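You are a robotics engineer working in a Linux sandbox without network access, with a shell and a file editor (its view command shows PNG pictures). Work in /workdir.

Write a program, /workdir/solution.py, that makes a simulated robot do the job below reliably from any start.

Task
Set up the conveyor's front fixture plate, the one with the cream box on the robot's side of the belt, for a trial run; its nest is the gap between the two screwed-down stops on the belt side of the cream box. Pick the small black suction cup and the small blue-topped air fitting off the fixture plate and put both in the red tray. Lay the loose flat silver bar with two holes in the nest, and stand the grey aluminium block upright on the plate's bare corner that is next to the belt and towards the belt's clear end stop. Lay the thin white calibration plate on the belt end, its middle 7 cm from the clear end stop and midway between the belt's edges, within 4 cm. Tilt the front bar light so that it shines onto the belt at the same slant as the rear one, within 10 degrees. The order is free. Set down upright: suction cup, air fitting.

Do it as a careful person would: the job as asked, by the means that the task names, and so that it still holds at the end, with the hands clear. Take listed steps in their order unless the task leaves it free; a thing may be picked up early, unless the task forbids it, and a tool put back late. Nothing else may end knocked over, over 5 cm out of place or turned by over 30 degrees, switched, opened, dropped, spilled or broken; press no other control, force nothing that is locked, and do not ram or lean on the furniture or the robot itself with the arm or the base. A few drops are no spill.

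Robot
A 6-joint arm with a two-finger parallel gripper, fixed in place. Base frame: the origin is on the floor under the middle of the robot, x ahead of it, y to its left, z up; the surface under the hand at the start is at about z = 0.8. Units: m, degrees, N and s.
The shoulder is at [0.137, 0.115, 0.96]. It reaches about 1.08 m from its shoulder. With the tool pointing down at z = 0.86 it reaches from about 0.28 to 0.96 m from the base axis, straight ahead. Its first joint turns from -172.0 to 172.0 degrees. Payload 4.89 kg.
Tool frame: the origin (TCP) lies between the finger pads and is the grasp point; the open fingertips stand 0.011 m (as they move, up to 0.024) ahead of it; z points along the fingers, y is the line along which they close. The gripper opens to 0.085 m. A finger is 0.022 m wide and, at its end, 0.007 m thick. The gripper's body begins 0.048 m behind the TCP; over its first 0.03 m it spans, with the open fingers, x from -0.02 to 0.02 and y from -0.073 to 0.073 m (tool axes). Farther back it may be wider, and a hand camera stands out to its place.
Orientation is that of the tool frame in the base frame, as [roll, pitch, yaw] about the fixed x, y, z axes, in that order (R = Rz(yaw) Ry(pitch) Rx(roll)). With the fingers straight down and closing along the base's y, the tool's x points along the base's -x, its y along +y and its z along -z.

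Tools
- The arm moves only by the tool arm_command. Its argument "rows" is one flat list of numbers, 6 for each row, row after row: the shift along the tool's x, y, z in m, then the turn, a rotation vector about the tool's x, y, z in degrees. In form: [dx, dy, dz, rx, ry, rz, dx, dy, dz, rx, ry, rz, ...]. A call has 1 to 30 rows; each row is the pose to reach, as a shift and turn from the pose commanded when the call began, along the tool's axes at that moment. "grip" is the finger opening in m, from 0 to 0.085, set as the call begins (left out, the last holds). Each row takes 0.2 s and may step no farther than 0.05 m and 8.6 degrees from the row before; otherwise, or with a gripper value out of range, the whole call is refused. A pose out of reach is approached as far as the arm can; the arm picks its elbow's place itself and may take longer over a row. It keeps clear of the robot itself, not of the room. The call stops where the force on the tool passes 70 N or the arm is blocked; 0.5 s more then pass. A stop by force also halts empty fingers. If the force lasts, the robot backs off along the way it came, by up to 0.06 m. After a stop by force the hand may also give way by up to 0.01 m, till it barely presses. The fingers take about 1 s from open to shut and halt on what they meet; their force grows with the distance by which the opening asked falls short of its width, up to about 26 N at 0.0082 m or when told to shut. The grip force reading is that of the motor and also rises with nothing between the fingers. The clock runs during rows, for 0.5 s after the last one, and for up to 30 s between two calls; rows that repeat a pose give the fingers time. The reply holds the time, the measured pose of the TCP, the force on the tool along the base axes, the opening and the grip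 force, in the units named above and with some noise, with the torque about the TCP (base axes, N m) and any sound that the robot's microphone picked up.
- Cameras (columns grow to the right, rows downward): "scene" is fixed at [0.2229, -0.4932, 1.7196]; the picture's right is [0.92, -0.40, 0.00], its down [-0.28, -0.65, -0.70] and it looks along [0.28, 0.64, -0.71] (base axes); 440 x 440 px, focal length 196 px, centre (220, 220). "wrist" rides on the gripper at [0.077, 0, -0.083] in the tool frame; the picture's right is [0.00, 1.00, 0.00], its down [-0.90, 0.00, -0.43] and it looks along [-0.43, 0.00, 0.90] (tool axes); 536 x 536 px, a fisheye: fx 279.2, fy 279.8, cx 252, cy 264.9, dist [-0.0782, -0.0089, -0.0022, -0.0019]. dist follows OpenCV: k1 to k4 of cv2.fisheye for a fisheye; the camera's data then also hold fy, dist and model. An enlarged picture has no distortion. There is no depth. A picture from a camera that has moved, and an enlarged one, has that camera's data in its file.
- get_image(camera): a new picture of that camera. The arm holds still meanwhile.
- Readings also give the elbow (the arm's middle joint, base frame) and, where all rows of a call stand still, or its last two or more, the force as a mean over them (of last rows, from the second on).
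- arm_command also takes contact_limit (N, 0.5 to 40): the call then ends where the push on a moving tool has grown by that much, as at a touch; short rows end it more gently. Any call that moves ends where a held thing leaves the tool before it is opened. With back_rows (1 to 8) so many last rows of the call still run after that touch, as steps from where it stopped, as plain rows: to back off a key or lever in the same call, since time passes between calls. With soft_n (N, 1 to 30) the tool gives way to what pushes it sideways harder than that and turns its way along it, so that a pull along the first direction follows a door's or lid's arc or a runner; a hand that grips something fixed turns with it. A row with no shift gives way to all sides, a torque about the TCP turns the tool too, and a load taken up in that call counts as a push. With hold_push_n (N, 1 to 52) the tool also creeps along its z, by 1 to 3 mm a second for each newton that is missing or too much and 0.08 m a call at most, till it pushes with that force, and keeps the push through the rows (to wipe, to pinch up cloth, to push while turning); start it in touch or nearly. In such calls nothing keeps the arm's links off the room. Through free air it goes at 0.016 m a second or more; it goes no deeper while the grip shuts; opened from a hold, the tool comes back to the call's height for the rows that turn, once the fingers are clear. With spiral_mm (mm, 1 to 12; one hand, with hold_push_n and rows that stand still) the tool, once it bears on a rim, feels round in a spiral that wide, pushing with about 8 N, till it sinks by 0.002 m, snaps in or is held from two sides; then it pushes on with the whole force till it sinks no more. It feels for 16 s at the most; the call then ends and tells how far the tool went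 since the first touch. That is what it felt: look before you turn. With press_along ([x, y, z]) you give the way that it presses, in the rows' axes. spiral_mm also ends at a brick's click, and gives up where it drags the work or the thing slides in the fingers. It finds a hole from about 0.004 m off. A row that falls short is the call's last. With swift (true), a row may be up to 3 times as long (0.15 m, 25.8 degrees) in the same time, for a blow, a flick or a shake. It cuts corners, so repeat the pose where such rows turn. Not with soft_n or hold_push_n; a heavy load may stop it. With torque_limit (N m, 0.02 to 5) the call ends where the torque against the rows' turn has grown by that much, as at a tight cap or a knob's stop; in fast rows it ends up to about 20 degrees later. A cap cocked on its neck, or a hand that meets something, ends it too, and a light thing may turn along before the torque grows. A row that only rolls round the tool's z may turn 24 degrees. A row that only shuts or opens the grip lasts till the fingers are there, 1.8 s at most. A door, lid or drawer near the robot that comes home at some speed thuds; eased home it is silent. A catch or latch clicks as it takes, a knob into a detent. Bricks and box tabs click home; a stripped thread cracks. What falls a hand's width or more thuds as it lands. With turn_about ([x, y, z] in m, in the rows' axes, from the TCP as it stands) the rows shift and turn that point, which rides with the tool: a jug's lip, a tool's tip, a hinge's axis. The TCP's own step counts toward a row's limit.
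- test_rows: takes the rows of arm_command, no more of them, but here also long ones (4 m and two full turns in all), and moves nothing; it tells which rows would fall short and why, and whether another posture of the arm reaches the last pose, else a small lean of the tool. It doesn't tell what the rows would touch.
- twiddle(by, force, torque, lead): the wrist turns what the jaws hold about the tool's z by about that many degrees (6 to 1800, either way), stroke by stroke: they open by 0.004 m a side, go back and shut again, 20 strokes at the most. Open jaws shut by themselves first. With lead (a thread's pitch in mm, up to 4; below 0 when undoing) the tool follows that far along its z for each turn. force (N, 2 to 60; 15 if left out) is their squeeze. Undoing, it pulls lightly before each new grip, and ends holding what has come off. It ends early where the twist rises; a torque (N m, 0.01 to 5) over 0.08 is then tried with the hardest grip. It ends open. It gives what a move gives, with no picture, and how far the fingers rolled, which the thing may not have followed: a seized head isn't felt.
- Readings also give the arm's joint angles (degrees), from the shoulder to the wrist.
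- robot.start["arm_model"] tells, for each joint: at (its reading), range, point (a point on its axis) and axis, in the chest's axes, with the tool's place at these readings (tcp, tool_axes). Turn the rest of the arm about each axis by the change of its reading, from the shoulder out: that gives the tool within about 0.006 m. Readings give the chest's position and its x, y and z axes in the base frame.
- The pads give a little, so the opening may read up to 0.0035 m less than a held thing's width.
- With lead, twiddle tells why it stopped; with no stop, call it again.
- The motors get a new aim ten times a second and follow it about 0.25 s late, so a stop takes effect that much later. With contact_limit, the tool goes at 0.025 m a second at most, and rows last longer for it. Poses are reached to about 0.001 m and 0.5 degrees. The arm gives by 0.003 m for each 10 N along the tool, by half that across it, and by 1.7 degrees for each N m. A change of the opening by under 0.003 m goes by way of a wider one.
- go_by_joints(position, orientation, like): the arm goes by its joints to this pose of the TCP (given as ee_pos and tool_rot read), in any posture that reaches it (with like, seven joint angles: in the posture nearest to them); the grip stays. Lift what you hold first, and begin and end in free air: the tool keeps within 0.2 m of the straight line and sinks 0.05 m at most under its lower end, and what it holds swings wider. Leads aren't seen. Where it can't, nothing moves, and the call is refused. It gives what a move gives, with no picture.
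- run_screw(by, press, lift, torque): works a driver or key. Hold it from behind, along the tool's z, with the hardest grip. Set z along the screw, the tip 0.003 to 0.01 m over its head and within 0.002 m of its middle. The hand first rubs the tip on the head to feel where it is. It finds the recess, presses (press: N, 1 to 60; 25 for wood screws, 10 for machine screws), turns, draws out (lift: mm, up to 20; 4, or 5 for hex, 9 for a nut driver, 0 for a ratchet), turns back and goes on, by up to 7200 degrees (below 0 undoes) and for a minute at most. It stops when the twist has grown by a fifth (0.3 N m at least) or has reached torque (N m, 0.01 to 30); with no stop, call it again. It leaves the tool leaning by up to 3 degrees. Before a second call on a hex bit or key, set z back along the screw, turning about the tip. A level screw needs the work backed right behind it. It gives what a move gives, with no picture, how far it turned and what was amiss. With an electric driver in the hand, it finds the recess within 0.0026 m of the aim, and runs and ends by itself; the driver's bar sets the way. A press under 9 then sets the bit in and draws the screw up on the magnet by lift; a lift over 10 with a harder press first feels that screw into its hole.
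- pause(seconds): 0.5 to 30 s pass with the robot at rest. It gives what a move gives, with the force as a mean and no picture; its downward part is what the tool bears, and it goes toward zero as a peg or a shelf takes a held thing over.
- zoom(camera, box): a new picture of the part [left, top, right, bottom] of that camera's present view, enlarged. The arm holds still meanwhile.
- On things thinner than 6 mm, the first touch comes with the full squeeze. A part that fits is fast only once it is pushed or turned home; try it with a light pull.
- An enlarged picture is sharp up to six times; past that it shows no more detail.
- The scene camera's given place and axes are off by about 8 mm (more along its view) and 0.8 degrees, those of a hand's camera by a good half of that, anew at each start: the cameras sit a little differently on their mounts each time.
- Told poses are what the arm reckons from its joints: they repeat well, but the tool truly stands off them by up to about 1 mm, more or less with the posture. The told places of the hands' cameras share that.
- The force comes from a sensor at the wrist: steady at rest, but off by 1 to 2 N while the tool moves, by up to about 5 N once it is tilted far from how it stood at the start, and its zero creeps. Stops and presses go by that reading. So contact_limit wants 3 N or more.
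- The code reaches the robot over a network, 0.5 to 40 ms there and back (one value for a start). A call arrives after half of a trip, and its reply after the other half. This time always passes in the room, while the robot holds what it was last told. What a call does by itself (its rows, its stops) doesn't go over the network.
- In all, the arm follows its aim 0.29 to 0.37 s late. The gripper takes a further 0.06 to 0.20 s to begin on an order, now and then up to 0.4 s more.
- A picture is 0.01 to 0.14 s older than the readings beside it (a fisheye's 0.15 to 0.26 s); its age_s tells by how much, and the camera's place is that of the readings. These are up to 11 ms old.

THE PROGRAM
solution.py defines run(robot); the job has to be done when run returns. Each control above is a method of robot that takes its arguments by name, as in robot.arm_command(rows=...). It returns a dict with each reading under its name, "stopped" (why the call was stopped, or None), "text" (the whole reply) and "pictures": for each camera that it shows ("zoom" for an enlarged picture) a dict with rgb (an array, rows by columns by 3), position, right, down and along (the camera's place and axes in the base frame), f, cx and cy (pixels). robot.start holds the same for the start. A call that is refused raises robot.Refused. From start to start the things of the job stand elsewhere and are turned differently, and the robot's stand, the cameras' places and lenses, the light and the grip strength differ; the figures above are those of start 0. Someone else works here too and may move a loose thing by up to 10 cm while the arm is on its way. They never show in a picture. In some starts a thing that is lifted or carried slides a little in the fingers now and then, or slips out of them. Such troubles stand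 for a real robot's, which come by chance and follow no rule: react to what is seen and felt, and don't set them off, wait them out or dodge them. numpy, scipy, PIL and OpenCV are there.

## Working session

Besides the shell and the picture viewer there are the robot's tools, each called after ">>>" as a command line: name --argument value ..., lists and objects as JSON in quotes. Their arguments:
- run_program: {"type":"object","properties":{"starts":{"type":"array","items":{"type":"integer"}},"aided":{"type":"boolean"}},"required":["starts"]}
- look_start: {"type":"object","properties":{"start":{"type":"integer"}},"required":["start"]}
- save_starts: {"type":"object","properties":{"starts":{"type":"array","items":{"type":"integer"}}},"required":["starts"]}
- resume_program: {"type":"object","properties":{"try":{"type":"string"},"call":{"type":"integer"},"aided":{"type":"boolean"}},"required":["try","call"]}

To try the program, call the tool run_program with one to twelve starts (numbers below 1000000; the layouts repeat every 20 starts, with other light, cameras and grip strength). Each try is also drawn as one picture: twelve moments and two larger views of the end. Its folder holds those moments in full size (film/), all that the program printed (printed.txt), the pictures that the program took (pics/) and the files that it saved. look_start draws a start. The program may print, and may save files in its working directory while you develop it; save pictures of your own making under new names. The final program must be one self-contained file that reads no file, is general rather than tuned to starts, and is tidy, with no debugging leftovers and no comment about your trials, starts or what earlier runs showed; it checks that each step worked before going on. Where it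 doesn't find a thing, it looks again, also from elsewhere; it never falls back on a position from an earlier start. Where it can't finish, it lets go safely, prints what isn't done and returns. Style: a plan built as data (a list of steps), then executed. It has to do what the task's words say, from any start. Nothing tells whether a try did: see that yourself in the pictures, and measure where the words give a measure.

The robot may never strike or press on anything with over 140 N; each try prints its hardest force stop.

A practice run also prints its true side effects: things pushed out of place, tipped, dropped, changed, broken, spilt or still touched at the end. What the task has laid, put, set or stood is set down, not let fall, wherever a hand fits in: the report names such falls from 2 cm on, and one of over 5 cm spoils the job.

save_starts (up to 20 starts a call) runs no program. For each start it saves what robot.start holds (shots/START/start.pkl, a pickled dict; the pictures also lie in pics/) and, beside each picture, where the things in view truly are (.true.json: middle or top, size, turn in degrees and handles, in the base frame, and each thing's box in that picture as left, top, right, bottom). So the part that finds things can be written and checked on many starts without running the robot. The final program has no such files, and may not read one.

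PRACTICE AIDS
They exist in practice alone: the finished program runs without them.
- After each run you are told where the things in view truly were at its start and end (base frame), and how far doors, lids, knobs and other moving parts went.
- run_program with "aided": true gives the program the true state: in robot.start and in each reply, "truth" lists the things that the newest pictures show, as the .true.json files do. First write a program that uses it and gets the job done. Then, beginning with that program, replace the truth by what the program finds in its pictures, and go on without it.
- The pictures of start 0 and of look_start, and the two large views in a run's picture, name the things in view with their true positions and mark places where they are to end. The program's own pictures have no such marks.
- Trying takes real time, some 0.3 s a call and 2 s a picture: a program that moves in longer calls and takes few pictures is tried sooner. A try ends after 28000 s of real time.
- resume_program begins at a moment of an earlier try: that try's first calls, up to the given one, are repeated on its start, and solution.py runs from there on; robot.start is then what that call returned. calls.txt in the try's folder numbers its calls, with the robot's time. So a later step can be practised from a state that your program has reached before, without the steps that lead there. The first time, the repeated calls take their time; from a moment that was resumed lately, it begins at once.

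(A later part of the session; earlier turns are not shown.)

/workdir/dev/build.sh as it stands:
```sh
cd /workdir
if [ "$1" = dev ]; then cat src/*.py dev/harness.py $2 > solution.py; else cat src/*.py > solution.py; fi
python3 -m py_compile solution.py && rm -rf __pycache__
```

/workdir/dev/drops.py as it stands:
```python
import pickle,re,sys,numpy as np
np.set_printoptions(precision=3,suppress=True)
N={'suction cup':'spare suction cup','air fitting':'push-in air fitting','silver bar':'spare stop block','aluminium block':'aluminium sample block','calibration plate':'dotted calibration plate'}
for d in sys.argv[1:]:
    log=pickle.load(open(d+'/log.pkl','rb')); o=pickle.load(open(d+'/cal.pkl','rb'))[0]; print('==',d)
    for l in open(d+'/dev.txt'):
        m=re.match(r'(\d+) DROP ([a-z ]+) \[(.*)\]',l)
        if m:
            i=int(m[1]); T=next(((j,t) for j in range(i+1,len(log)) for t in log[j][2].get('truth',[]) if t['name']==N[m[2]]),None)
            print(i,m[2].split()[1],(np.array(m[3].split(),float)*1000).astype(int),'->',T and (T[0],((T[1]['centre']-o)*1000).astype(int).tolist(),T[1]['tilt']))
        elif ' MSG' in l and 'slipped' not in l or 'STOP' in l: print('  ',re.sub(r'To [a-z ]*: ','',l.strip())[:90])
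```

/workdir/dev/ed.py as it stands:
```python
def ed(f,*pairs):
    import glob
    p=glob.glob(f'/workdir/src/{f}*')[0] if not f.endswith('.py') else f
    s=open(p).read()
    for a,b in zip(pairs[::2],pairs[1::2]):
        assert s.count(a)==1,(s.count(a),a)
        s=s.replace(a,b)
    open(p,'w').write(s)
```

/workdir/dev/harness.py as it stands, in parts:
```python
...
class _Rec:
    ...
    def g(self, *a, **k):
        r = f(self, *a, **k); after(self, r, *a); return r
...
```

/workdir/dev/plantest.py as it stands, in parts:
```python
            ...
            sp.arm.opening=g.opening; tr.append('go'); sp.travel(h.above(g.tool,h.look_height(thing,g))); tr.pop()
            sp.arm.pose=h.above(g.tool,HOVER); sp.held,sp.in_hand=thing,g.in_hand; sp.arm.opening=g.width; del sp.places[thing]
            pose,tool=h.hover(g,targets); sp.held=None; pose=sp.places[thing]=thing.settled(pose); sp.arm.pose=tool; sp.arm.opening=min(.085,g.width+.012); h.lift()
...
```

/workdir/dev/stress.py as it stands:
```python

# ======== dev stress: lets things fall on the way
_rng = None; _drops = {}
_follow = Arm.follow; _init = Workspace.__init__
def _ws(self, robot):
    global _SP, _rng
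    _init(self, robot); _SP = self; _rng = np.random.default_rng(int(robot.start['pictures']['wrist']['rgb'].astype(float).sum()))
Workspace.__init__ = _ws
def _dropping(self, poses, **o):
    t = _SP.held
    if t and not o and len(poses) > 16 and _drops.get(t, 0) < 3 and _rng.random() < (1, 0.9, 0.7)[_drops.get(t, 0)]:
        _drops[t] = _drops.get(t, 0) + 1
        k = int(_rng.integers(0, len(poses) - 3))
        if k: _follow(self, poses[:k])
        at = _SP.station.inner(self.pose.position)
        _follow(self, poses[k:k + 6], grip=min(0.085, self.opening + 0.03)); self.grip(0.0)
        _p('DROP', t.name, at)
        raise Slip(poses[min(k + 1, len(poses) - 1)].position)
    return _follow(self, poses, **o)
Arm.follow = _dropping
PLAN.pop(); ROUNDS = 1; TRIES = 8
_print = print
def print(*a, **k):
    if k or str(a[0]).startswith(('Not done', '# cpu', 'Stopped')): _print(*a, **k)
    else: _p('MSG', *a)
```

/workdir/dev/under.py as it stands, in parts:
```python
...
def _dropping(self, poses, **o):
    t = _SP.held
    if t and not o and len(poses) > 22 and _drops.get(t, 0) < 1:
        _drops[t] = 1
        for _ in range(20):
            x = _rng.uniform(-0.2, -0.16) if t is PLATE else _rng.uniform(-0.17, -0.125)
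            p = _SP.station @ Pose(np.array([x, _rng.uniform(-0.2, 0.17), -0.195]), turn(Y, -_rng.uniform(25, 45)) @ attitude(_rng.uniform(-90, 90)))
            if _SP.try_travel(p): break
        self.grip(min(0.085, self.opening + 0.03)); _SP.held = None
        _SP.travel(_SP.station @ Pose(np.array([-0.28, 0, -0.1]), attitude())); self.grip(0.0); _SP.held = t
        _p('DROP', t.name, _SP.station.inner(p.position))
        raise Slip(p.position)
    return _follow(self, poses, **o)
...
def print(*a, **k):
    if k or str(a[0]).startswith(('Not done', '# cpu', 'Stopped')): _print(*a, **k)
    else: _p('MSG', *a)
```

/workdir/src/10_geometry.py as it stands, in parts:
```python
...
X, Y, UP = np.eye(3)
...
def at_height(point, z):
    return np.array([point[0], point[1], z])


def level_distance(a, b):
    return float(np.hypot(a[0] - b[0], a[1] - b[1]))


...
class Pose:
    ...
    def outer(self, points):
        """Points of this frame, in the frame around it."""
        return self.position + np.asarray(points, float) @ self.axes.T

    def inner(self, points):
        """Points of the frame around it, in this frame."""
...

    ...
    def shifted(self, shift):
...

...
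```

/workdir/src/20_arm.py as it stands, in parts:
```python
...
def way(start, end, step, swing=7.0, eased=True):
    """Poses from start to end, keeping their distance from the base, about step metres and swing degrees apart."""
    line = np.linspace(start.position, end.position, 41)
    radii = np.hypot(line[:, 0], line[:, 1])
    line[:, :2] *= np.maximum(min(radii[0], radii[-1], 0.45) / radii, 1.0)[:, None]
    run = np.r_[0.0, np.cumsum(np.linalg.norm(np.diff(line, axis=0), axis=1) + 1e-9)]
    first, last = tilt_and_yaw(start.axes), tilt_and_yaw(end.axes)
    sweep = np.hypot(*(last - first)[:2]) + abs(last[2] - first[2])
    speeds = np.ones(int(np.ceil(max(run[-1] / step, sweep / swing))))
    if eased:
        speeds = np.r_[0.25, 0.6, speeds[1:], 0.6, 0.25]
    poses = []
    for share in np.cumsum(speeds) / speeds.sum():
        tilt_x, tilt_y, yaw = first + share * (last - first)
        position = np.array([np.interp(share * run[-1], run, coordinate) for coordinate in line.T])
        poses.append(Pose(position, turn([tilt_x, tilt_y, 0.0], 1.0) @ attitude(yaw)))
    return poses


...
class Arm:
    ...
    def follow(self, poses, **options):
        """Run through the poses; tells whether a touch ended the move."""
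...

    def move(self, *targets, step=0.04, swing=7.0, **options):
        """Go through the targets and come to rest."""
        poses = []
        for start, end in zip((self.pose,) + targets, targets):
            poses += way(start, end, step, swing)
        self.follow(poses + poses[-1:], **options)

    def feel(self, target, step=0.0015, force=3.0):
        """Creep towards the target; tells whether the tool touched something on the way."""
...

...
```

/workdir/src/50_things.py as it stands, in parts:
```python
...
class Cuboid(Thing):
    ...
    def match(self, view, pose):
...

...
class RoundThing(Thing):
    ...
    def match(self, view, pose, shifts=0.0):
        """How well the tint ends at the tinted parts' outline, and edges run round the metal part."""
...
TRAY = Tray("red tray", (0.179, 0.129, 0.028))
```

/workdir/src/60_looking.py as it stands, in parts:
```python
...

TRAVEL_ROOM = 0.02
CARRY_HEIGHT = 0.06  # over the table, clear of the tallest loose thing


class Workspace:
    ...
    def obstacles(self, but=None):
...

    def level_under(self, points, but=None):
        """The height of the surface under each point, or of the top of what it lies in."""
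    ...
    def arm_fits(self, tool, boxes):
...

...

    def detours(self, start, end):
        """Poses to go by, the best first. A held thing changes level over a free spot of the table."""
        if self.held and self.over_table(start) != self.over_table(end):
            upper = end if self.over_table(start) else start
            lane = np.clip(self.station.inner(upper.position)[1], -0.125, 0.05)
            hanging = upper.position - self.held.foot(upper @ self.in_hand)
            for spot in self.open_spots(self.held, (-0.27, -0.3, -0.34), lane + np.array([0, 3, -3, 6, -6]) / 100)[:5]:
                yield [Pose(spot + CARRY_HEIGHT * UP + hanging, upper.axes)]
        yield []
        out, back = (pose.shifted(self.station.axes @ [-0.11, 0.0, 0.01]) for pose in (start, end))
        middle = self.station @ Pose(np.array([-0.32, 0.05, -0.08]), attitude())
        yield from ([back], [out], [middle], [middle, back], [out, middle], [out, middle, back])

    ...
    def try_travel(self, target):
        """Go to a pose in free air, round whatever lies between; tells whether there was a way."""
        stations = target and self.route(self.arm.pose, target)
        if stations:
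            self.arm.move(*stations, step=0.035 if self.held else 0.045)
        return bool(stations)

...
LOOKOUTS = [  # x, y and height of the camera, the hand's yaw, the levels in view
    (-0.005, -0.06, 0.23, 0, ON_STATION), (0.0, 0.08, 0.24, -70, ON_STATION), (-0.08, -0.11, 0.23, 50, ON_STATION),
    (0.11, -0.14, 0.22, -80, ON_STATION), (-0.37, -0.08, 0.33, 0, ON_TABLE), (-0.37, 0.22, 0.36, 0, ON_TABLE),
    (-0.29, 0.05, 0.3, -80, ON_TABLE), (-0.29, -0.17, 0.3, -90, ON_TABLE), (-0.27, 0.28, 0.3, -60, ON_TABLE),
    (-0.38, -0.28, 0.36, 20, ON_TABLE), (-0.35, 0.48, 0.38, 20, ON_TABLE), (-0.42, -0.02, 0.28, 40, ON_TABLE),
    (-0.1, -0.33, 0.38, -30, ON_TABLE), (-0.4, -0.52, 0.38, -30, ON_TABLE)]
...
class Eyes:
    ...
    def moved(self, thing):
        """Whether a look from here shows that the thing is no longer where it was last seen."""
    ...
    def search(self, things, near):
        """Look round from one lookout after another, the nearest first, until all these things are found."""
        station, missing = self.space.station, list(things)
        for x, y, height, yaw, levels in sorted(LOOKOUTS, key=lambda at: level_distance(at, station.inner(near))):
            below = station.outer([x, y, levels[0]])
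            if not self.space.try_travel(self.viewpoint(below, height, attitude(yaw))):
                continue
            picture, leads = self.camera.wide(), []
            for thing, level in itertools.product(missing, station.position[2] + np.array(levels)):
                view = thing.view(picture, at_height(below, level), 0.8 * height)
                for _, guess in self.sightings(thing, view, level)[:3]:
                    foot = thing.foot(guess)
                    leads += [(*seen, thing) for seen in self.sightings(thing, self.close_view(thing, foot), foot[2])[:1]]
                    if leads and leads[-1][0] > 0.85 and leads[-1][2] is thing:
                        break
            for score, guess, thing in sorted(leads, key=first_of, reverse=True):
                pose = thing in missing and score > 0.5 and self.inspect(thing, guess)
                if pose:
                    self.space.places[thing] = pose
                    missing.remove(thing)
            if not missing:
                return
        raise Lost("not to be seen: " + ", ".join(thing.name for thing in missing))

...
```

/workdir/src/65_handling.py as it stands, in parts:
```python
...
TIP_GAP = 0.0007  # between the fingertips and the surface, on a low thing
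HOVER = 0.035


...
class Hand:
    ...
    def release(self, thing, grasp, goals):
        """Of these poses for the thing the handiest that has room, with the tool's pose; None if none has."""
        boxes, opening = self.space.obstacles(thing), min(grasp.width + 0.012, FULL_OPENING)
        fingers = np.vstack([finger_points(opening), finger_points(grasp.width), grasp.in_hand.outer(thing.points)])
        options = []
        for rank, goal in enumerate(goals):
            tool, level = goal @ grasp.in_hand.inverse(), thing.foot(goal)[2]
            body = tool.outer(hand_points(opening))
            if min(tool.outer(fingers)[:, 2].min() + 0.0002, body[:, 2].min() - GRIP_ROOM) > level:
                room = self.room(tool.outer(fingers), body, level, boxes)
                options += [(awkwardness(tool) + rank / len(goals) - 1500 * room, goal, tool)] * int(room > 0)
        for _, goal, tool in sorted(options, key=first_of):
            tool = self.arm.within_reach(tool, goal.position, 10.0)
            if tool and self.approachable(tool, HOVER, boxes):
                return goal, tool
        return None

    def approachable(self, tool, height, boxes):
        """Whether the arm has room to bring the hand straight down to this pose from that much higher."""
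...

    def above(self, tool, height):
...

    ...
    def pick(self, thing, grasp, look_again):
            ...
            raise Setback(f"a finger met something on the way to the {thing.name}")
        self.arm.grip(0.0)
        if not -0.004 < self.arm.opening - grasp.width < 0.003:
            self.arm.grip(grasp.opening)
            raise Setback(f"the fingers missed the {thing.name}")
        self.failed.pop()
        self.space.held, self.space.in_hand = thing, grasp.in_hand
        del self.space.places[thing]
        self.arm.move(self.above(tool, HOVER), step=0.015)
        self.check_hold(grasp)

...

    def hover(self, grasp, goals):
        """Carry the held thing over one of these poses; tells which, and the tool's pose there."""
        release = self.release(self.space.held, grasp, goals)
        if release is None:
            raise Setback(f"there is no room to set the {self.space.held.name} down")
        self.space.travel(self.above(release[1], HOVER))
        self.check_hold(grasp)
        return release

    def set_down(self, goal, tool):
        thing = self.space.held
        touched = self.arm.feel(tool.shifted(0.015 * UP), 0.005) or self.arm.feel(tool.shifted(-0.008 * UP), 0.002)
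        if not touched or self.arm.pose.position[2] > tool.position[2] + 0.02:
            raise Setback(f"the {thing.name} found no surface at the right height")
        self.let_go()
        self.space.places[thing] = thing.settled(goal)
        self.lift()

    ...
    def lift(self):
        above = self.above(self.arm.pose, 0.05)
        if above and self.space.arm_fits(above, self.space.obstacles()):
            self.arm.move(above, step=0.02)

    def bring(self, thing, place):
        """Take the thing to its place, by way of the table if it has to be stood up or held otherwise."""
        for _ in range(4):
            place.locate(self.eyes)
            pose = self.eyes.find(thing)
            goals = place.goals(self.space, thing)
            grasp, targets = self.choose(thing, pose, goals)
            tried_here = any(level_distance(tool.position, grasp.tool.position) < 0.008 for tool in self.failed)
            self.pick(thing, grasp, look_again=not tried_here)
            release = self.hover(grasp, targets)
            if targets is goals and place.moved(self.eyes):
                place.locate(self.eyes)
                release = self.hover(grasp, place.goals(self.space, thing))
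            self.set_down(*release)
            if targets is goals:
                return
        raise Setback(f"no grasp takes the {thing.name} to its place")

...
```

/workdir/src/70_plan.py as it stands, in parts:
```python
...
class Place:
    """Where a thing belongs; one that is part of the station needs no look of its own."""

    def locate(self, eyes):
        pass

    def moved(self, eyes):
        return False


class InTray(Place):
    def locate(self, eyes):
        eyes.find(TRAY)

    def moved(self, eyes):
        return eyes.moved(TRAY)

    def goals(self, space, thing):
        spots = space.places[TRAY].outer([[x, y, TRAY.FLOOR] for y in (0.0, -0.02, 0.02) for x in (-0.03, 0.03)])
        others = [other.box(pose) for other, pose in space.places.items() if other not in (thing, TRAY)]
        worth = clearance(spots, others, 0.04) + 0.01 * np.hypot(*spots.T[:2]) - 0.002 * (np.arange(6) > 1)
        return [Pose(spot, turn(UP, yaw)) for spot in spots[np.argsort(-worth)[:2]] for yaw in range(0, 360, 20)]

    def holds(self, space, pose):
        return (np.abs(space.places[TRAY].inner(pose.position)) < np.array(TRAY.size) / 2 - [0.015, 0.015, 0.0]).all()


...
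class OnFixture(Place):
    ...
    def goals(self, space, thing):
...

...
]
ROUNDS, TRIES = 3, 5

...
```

```bash
cd /workdir; python3 dev/drops.py runs/015*; for s in 56 57 61; do echo; grep -E "grasp|DROP|inhand" runs/015_start$s/dev.txt | grep -E "plate|bar" | sed 's/calibration //;s/silver //' | awk '/DROP/{f=1} f' | grep -v "tilt 0 planned 0" | cut -c1-100; done
```

```text
== runs/015_start56
   71 MSG # 71 STOP at [0.5054, 0.0219, 0.8653]
   71 STOP stopped in row 30: the held thing left the tool; the command [0.5054, 0.0219, 0.86
   88 MSG the suction cup no longer shows where it was.
189 fitting [-147   56 -195] -> (190, [-152, 53, -242], 90)
264 bar [-166 -172 -195] -> (265, [-151, -170, -246], 0)
334 plate [-165 -119 -195] -> (335, [-150, -116, -248], 0)
   379 MSG # 379 STOP at [0.452, 0.0099, 0.8788]
   379 STOP stopped in row 9: the held thing left the tool; the commande [0.452, 0.0099, 0.87
   397 MSG # 397 STOP at [0.4261, -0.0338, 0.8767]
   397 STOP stopped in row 30: the held thing left the tool; the command [0.4261, -0.0338, 0.
   415 MSG # 415 STOP at [0.6506, -0.2125, 1.1292]
   415 STOP stopped in row 1: the held thing left the tool; the commande [0.6506, -0.2125, 1.
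   433 MSG # 433 STOP at [0.4226, -0.0503, 0.8729]
   433 STOP stopped in row 1: the held thing left the tool; the commande [0.4226, -0.0503, 0.
== runs/015_start57
   70 MSG the fingers missed the suction cup.
91 cup [-163    7 -195] -> (92, [-147, 4, -238], 0)
   114 MSG # 114 STOP at [0.4728, -0.0017, 0.8686]
   114 STOP stopped in row 18: the held thing left the tool; the command [0.4728, -0.0017, 0.
193 fitting [-137  108 -195] -> (194, [-127, 122, -242], 90)
   217 MSG there is no free way to a place.
298 bar [-137 -166 -195] -> (299, [-124, -173, -246], 0)
   320 MSG # 320 STOP at [0.4671, 0.006, 0.862]
   320 STOP stopped in row 19: the held thing left the tool; the command [0.4671, 0.006, 0.86
367 plate [-160 -155 -195] -> (368, [-149, -154, -248], 0)
   390 MSG # 390 STOP at [0.6472, -0.1787, 1.1328]
   390 STOP stopped in row 13: the held thing left the tool; the command [0.6472, -0.1787, 1.
434 block [-164  112 -195] -> (435, [-164, 126, -235], 90)
   452 MSG # 452 STOP at [0.5615, 0.091, 0.8613]
   452 STOP stopped in row 7: the held thing left the tool; the commande [0.5615, 0.091, 0.86
   508 MSG # 508 STOP at [0.4695, -0.1589, 0.9026]
   508 STOP stopped in row 16: the held thing left the tool; the command [0.4695, -0.1589, 0.
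   525 MSG # 525 STOP at [0.465, -0.1368, 0.9043]
   525 STOP stopped in row 10: the held thing left the tool; the command [0.465, -0.1368, 0.9
== runs/015_start61
74 cup [-140  -97 -195] -> (75, [-128, -93, -237], 0)
167 fitting [-137 -112 -195] -> (168, [-137, -111, -241], 90)
246 bar [-132   -6 -195] -> (247, [-133, -17, -245], 180)
   322 MSG # 322 STOP at [0.5203, 0.0092, 0.9283]
   322 STOP stopped in row 23: the held thing left the tool; the command [0.5203, 0.0092, 0.9
   338 MSG the fingers missed the silver bar.
392 plate [-171   46 -195] -> (393, [-158, 48, -247], 0)
   401 MSG there is no free way to a place.
   416 MSG # 416 STOP at [0.5436, -0.0443, 0.8834]
   416 STOP stopped in row 14: the held thing left the tool; the command [0.5436, -0.0443, 0.
   433 MSG there is no free way to a place.
   456 MSG # 456 STOP at [0.6005, -0.1205, 1.1305]
   456 STOP stopped in row 8: the held thing left the tool; the commande [0.6005, -0.1205, 1.
473 block [-142   46 -195] -> (474, [-122, 42, -226], 0)

264 DROP bar [-0.1661 -0.1726 -0.195 ]
276 grasp bar [ 0.5876 -0.2632  0.825 ] [  2. -25.   5.] 0.062 upright
295 grasp bar [ 0.4724 -0.0429  0.8249] [  0.  -0. -85.] 0.035 final
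304 inhand bar 0.0188 off [ 0.4 -0.2 -0.1] tilt 1 planned 0
307 inhand bar 0.0188 off [ 0.3  0.5 -0.1] tilt 1 planned 0
321 grasp plate [ 0.2757 -0.2509  0.8174] [  0.  -0. -90.] 0.085 final
334 DROP plate [-0.1658 -0.1191 -0.195 ]
346 grasp plate [ 0.5931 -0.209   0.8205] [ -2. -25.  -4.] 0.085 final

298 DROP bar [-0.1376 -0.1662 -0.195 ]
310 grasp bar [ 0.6093 -0.2128  0.8264] [-10. -39. -14.] 0.035 upright
319 inhand bar 0.0189 off [-0.4 -0.2  0.6] tilt 1 planned 0
328 grasp bar [ 0.4825 -0.0067  0.8249] [ 0. -0. 43.] 0.035 final
354 grasp plate [ 0.2747 -0.1996  0.8174] [  0.  -0. -90.] 0.085 final
367 DROP plate [-0.1601 -0.1557 -0.195 ]
379 grasp plate [ 0.5913 -0.1952  0.8205] [ -7. -24. -15.] 0.085 final
398 grasp plate [ 0.5239 -0.1711  0.8174] [  0.  -0. -90.] 0.085 final
410 inhand plate 0.0701 off [ 0.3 -0.3 -0. ] tilt 2 planned 2

246 DROP bar [-0.1323 -0.0068 -0.195 ]
292 grasp bar [ 0.6507 -0.0094  0.824 ] [  6. -29.  11.] 0.062 upright
302 inhand bar 0.0459 off [-2.1  0.6  0.3] tilt 180 planned 0
304 inhand bar 0.0459 off [-1.7  0.3  0.1] tilt 180 planned 0
312 grasp bar [0.4808 0.0592 0.8239] [ 0. -0. 70.] 0.035 final
321 inhand bar 0.0193 off [ 0.   0.3 -1.2] tilt 179 planned 0
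330 grasp bar [0.5176 0.0127 0.8239] [ 0. -0. 10.] 0.035 final
350 grasp bar [0.5848 0.0498 0.8248] [   2.   -5. -160.] 0.035 final
360 inhand bar 0.0188 off [ 0.6 -0.2 -0.6] tilt 180 planned 0
363 inhand bar 0.0188 off [ 0.2  0.7 -1.3] tilt 180 planned 0
379 grasp plate [ 0.3641 -0.1204  0.8164] [  0.  -0. -89.] 0.085 final
392 DROP plate [-0.1713  0.0461 -0.195 ]
400 grasp plate [0.6322 0.0562 0.8195] [-17. -19. 138.] 0.08 final
406 grasp plate [0.6106 0.0753 0.8192] [-13. -15. -42.] 0.085 final
424 grasp plate [0.602  0.0044 0.8192] [-16. -12. -55.] 0.085 final
445 grasp plate [0.5208 0.06   0.8164] [ 0. -0.  5.] 0.085 final
```

```bash
cd /workdir && cat > dev/slips.py <<'E'
import pickle,re,sys,numpy as np
N={'suction cup':'spare suction cup','air fitting':'push-in air fitting','silver bar':'spare stop block','aluminium block':'aluminium sample block','calibration plate':'dotted calibration plate'}
for d in sys.argv[1:]:
    L=open(d+'/dev.txt').read().split('\n')
    if not any('left the tool' in l for l in L): continue
    log=pickle.load(open(d+'/log.pkl','rb')); o=pickle.load(open(d+'/cal.pkl','rb'))[0]
    for l in L:
        m=re.match(r'\d+ grasp ([a-z ]+) \[.*\] (\[.*\])',l)
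        if m: name,tl=m[1],m[2]
        if re.match(r'\d+ STOP.*left the tool',l):
            i=int(l.split()[0]); T=next(((j,t) for j in range(i+1,len(log)) for t in log[j][2].get('truth',[]) if t['name']==N[name]),None)
            print(d[5:],i,name.split()[1],'lean',int(np.hypot(*np.array(tl[1:-1].split(),float)[:2])),((log[i][2]['ee_pos']-o)*1000).astype(int),'->',T and (((T[1]['centre']-o)*1000).astype(int).tolist(),T[1]['tilt']))
E
python3 dev/slips.py runs/01[2-5]*; awk '($1>=246 && $1<=292)' runs/015_start61/dev.txt | cut -c1-130 | grep -v "\[\] \[\]" | head -14;  awk '($1>=456 && $1<=466)' runs/015_start61/dev.txt | cut -c1-130
```

```text
012_start22 132 bar lean 0 [-289   -7 -166] -> ([-329, -21, -246], 0)
012_start22 150 bar lean 0 [-269   -1 -140] -> ([-280, -5, -246], 0)
014_start51 506 block lean 0 [-311   51 -172] -> ([-314, 47, -226], 180)
014_start52 316 plate lean 0 [-271 -183   50] -> ([-301, -194, -247], 0)
015_start56 71 cup lean 0 [-236  113 -184] -> ([-158, -96, -243], 104)
015_start56 379 block lean 0 [-289  101 -171] -> ([-305, 160, -235], 90)
015_start56 397 block lean 40 [-315   58 -173] -> ([-340, 59, -227], 0)
015_start56 415 block lean 0 [ -91 -120   78] -> ([-132, -131, -227], 0)
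015_start56 433 block lean 49 [-319   41 -177] -> ([-304, 55, -227], 0)
015_start57 114 cup lean 40 [-267   39 -181] -> ([-246, 22, -243], 104)
015_start57 320 bar lean 40 [-273   46 -188] -> ([-257, 33, -246], 0)
015_start57 390 plate lean 25 [ -93 -137   82] -> ([-216, -130, -248], 0)
015_start57 452 block lean 40 [-178  131 -188] -> ([-166, 126, -235], 90)
015_start57 508 block lean 0 [-270 -118 -147] -> ([-288, -43, -227], 180)
015_start57 525 block lean 0 [-275  -95 -145] -> ([-265, 4, -235], 90)
015_start61 322 bar lean 0 [-269    0 -120] -> ([-271, 3, -245], 180)
015_start61 416 plate lean 19 [-246  -53 -165] -> ([-189, -1, -247], 0)
015_start61 456 plate lean 0 [-189 -129   81] -> ([-189, -128, -247], 0)
246 grip 0.0 22.5 [-0.1, 0.4, 0.1]
246 DROP silver bar [-0.1323 -0.0068 -0.195 ]
246 MSG To lay the silver bar in the nest: it slipped out of the fingers.
249 wide silver bar 1.049 [0.44] err [129.4 -60.6] tilt 180
252 wide silver bar 1.049 [0.55] err [136.  -23.4] tilt 180
253 wide silver bar 1.09 [0.41, 0.36] err [ 84.9 -45. ] tilt 180
259 inspect silver bar [0.27] NONE at [ 0.793  -0.0326  1.0492] tipped -90 yaw 0 err [136.  -23.6] tilt 180
261 wide silver bar 1.049 [0.54, 0.54] err [139.7  58.9] tilt 180
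263 wide silver bar 1.09 [0.53, 0.5, 0.44] err [103.9  65.9] tilt 180
270 inspect silver bar [0.26] NONE at [0.7967 0.0646 1.0492] tipped -90 yaw 0 err [139.7  73.6] tilt 180
274 inspect silver bar [0.25] NONE at [0.7968 0.0645 1.0492] tipped -90 yaw 0 err [139.8  73.5] tilt 180
278 inspect silver bar [-0.38] NONE at [0.7609 0.0569 1.0897] tipped 0 yaw 90 err [103.9  65.9] tilt 180
282 inspect silver bar [-0.35] NONE at [0.7611 0.0571 1.0897] tipped 0 yaw 90 err [104.1  66.1] tilt 180
284 wide silver bar 0.799 [0.6, 0.39] err [-2.5  0.6] tilt 180
456 MSG # 456 STOP at [0.6005, -0.1205, 1.1305]
456 STOP stopped in row 8: the held thing left the tool; the commande [0.6005, -0.1205, 1.1305] 0.0171
456 heard: thud
456 MSG To lay the calibration plate on the belt end: it slipped out of the fingers.
461 inspect aluminium block [0.91] [0.3801 0.0536 0.7992] up yaw -2 err [-0.9  0.6] tilt 0
461 grasp aluminium block [0.3801 0.0536 0.8423] [ 0. -0. -2.] 0.046 final
464 moved aluminium block False [0.78]
```

```bash
cd /workdir; cat > /tmp/e.py <<'E'
exec(open('/workdir/dev/ed.py').read())
ed('20','speeds = np.r_[0.25, 0.6, speeds[1:], 0.6, 0.25]','speeds = np.r_[0.5, speeds[1:], 0.5]',
'def move(self, *targets, step=0.04, swing=7.0, **options):','def move(self, *targets, step=0.045):',
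'poses += way(start, end, step, swing)\n        self.follow(poses + poses[-1:], **options)','poses += way(start, end, step)\n        self.follow(poses + poses[-1:] * 2)')
ed('60','''TRAVEL_ROOM = 0.02
CARRY_HEIGHT = 0.06  # over the table, clear of the tallest loose thing
''','''TRAVEL_ROOM = 0.02
''',
'''[:5]:
                yield [Pose(spot + CARRY_HEIGHT * UP + hanging, upper.axes)]
''','''[:5]:
                yield [Pose(spot + self.carry_height(spot) * UP + hanging, upper.axes)]
''',
'''    def detours(self, start, end):
''','''    def carry_height(self, spot):
        """Low over the table, but clear of the things round that spot even if they have been moved."""
        near = [thing for thing, pose in self.places.items() if np.linalg.norm(pose.position - spot) < 0.25]
        return max([TRAVEL_ROOM] + [thing.size[2] + 0.012 for thing in near])

    def detours(self, start, end):
''',
'self.arm.move(*stations, step=0.035 if self.held else 0.045)','self.arm.move(*stations)',
'''        for x, y, height, yaw, levels in sorted(LOOKOUTS, key=lambda at: level_distance(at, station.inner(near))):
            below = station.outer([x, y, levels[0]])
''','''        near = at_height(near, self.space.level_under(near))
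        lookouts = [(station.outer([x, y, levels[0]]), height, yaw, levels) for x, y, height, yaw, levels in LOOKOUTS]
        for below, height, yaw, levels in sorted(lookouts, key=lambda lookout: np.linalg.norm(lookout[0] - near)):
''')
ed('65','HOVER = 0.035\n','LIFT = 0.02\n',
'self.approachable(tool, HOVER, boxes)','self.approachable(tool, 2 * LIFT, boxes)',
'self.arm.move(self.above(tool, HOVER), step=0.015)','self.arm.move(self.above(tool, LIFT), step=0.01)',
'def hover(self, grasp, goals):','def hover(self, grasp, goals, height=LIFT):',
'self.above(release[1], HOVER)','self.above(release[1], height)',
'self.arm.feel(tool.shifted(0.015 * UP), 0.005) or','self.arm.feel(tool.shifted(0.01 * UP), 0.005) or',
'''        above = self.above(self.arm.pose, 0.05)
        if above and self.space.arm_fits(above, self.space.obstacles()):
            self.arm.move(above, step=0.02)
''','''        for height in (0.05, 0.03):
            if self.approachable(self.arm.pose, height, self.space.obstacles()):
                self.arm.move(self.above(self.arm.pose, height), step=0.015)
                return
''',
'release = self.hover(grasp, targets)','release = self.hover(grasp, targets, place.height if targets is goals else LIFT)',
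'self.hover(grasp, place.goals(self.space, thing))','self.hover(grasp, place.goals(self.space, thing), place.height)')
ed('70','''needs no look of its own."""
''','''needs no look of its own."""
    height = LIFT  # from which a thing is lowered onto it
''','''class InTray(Place):
''','''class InTray(Place):
    height = TRAY.size[2] + 0.008

''','ROUNDS, TRIES = 3, 5','ROUNDS, TRIES = 3, 8')
ed('/workdir/dev/plantest.py','h.above(g.tool,HOVER)','h.above(g.tool,LIFT)')
ed('/workdir/dev/stress.py','len(poses) > 16','len(poses) > 12')
ed('/workdir/dev/under.py','len(poses) > 22','len(poses) > 16')
E
python3 /tmp/e.py; sh dev/build.sh dev; (timeout 500 python3 dev/plantest.py 5 30 wall > /tmp/t1 2>&1 & timeout 500 python3 dev/plantest.py 6 40 top > /tmp/t2 2>&1; wait; cat /tmp/t1 /tmp/t2)
```

```text
FAIL suction cup st[ 0.74  -0.142] [-0.118  0.041 -0.25 ] tip -56 [] there is no room to take the suction cup 1
FAIL aluminium block st[ 0.74  -0.042] [-0.134 -0.033 -0.25 ] tip 47 [] there is no room to take the aluminium block 1
wall ['15U0F', '45U0F', '0F', '45U0F', 'x', '20F', '40U0F', '55U0F', '40U0F', '20U0F', '15L45U0F', '5L15U0F', '25F', '20F', '5F', '45U0F', '5F', '35L45U0F', '40L15U0F', '40U0F', '20F', '25F', '15F', '45U0F', 'x', '40U0F', '40U0F', '15U0F', '30U0F', '0F']
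top ['0F', '5F', '5L40U0F', '5L45U0F', '25U0F', '10L40U0F', '40U0F', '0F', '0F', '15U0F', '0F', '0F', '25U0F', '15U0F', '0F', '15U0F', '0F', '15L45U0F', '40U0F', '0F', '40U0F', '15U0F', '0F', '10L15U0F', '0F', '5L15U0F', '25U0F', '30L15U0F', '0F', '0F', '0F', '0L45U0F', '40U0F', '15L45U0F', '15U0F', '0F', '40U0F', '0F', '20U0F', '0F']
```

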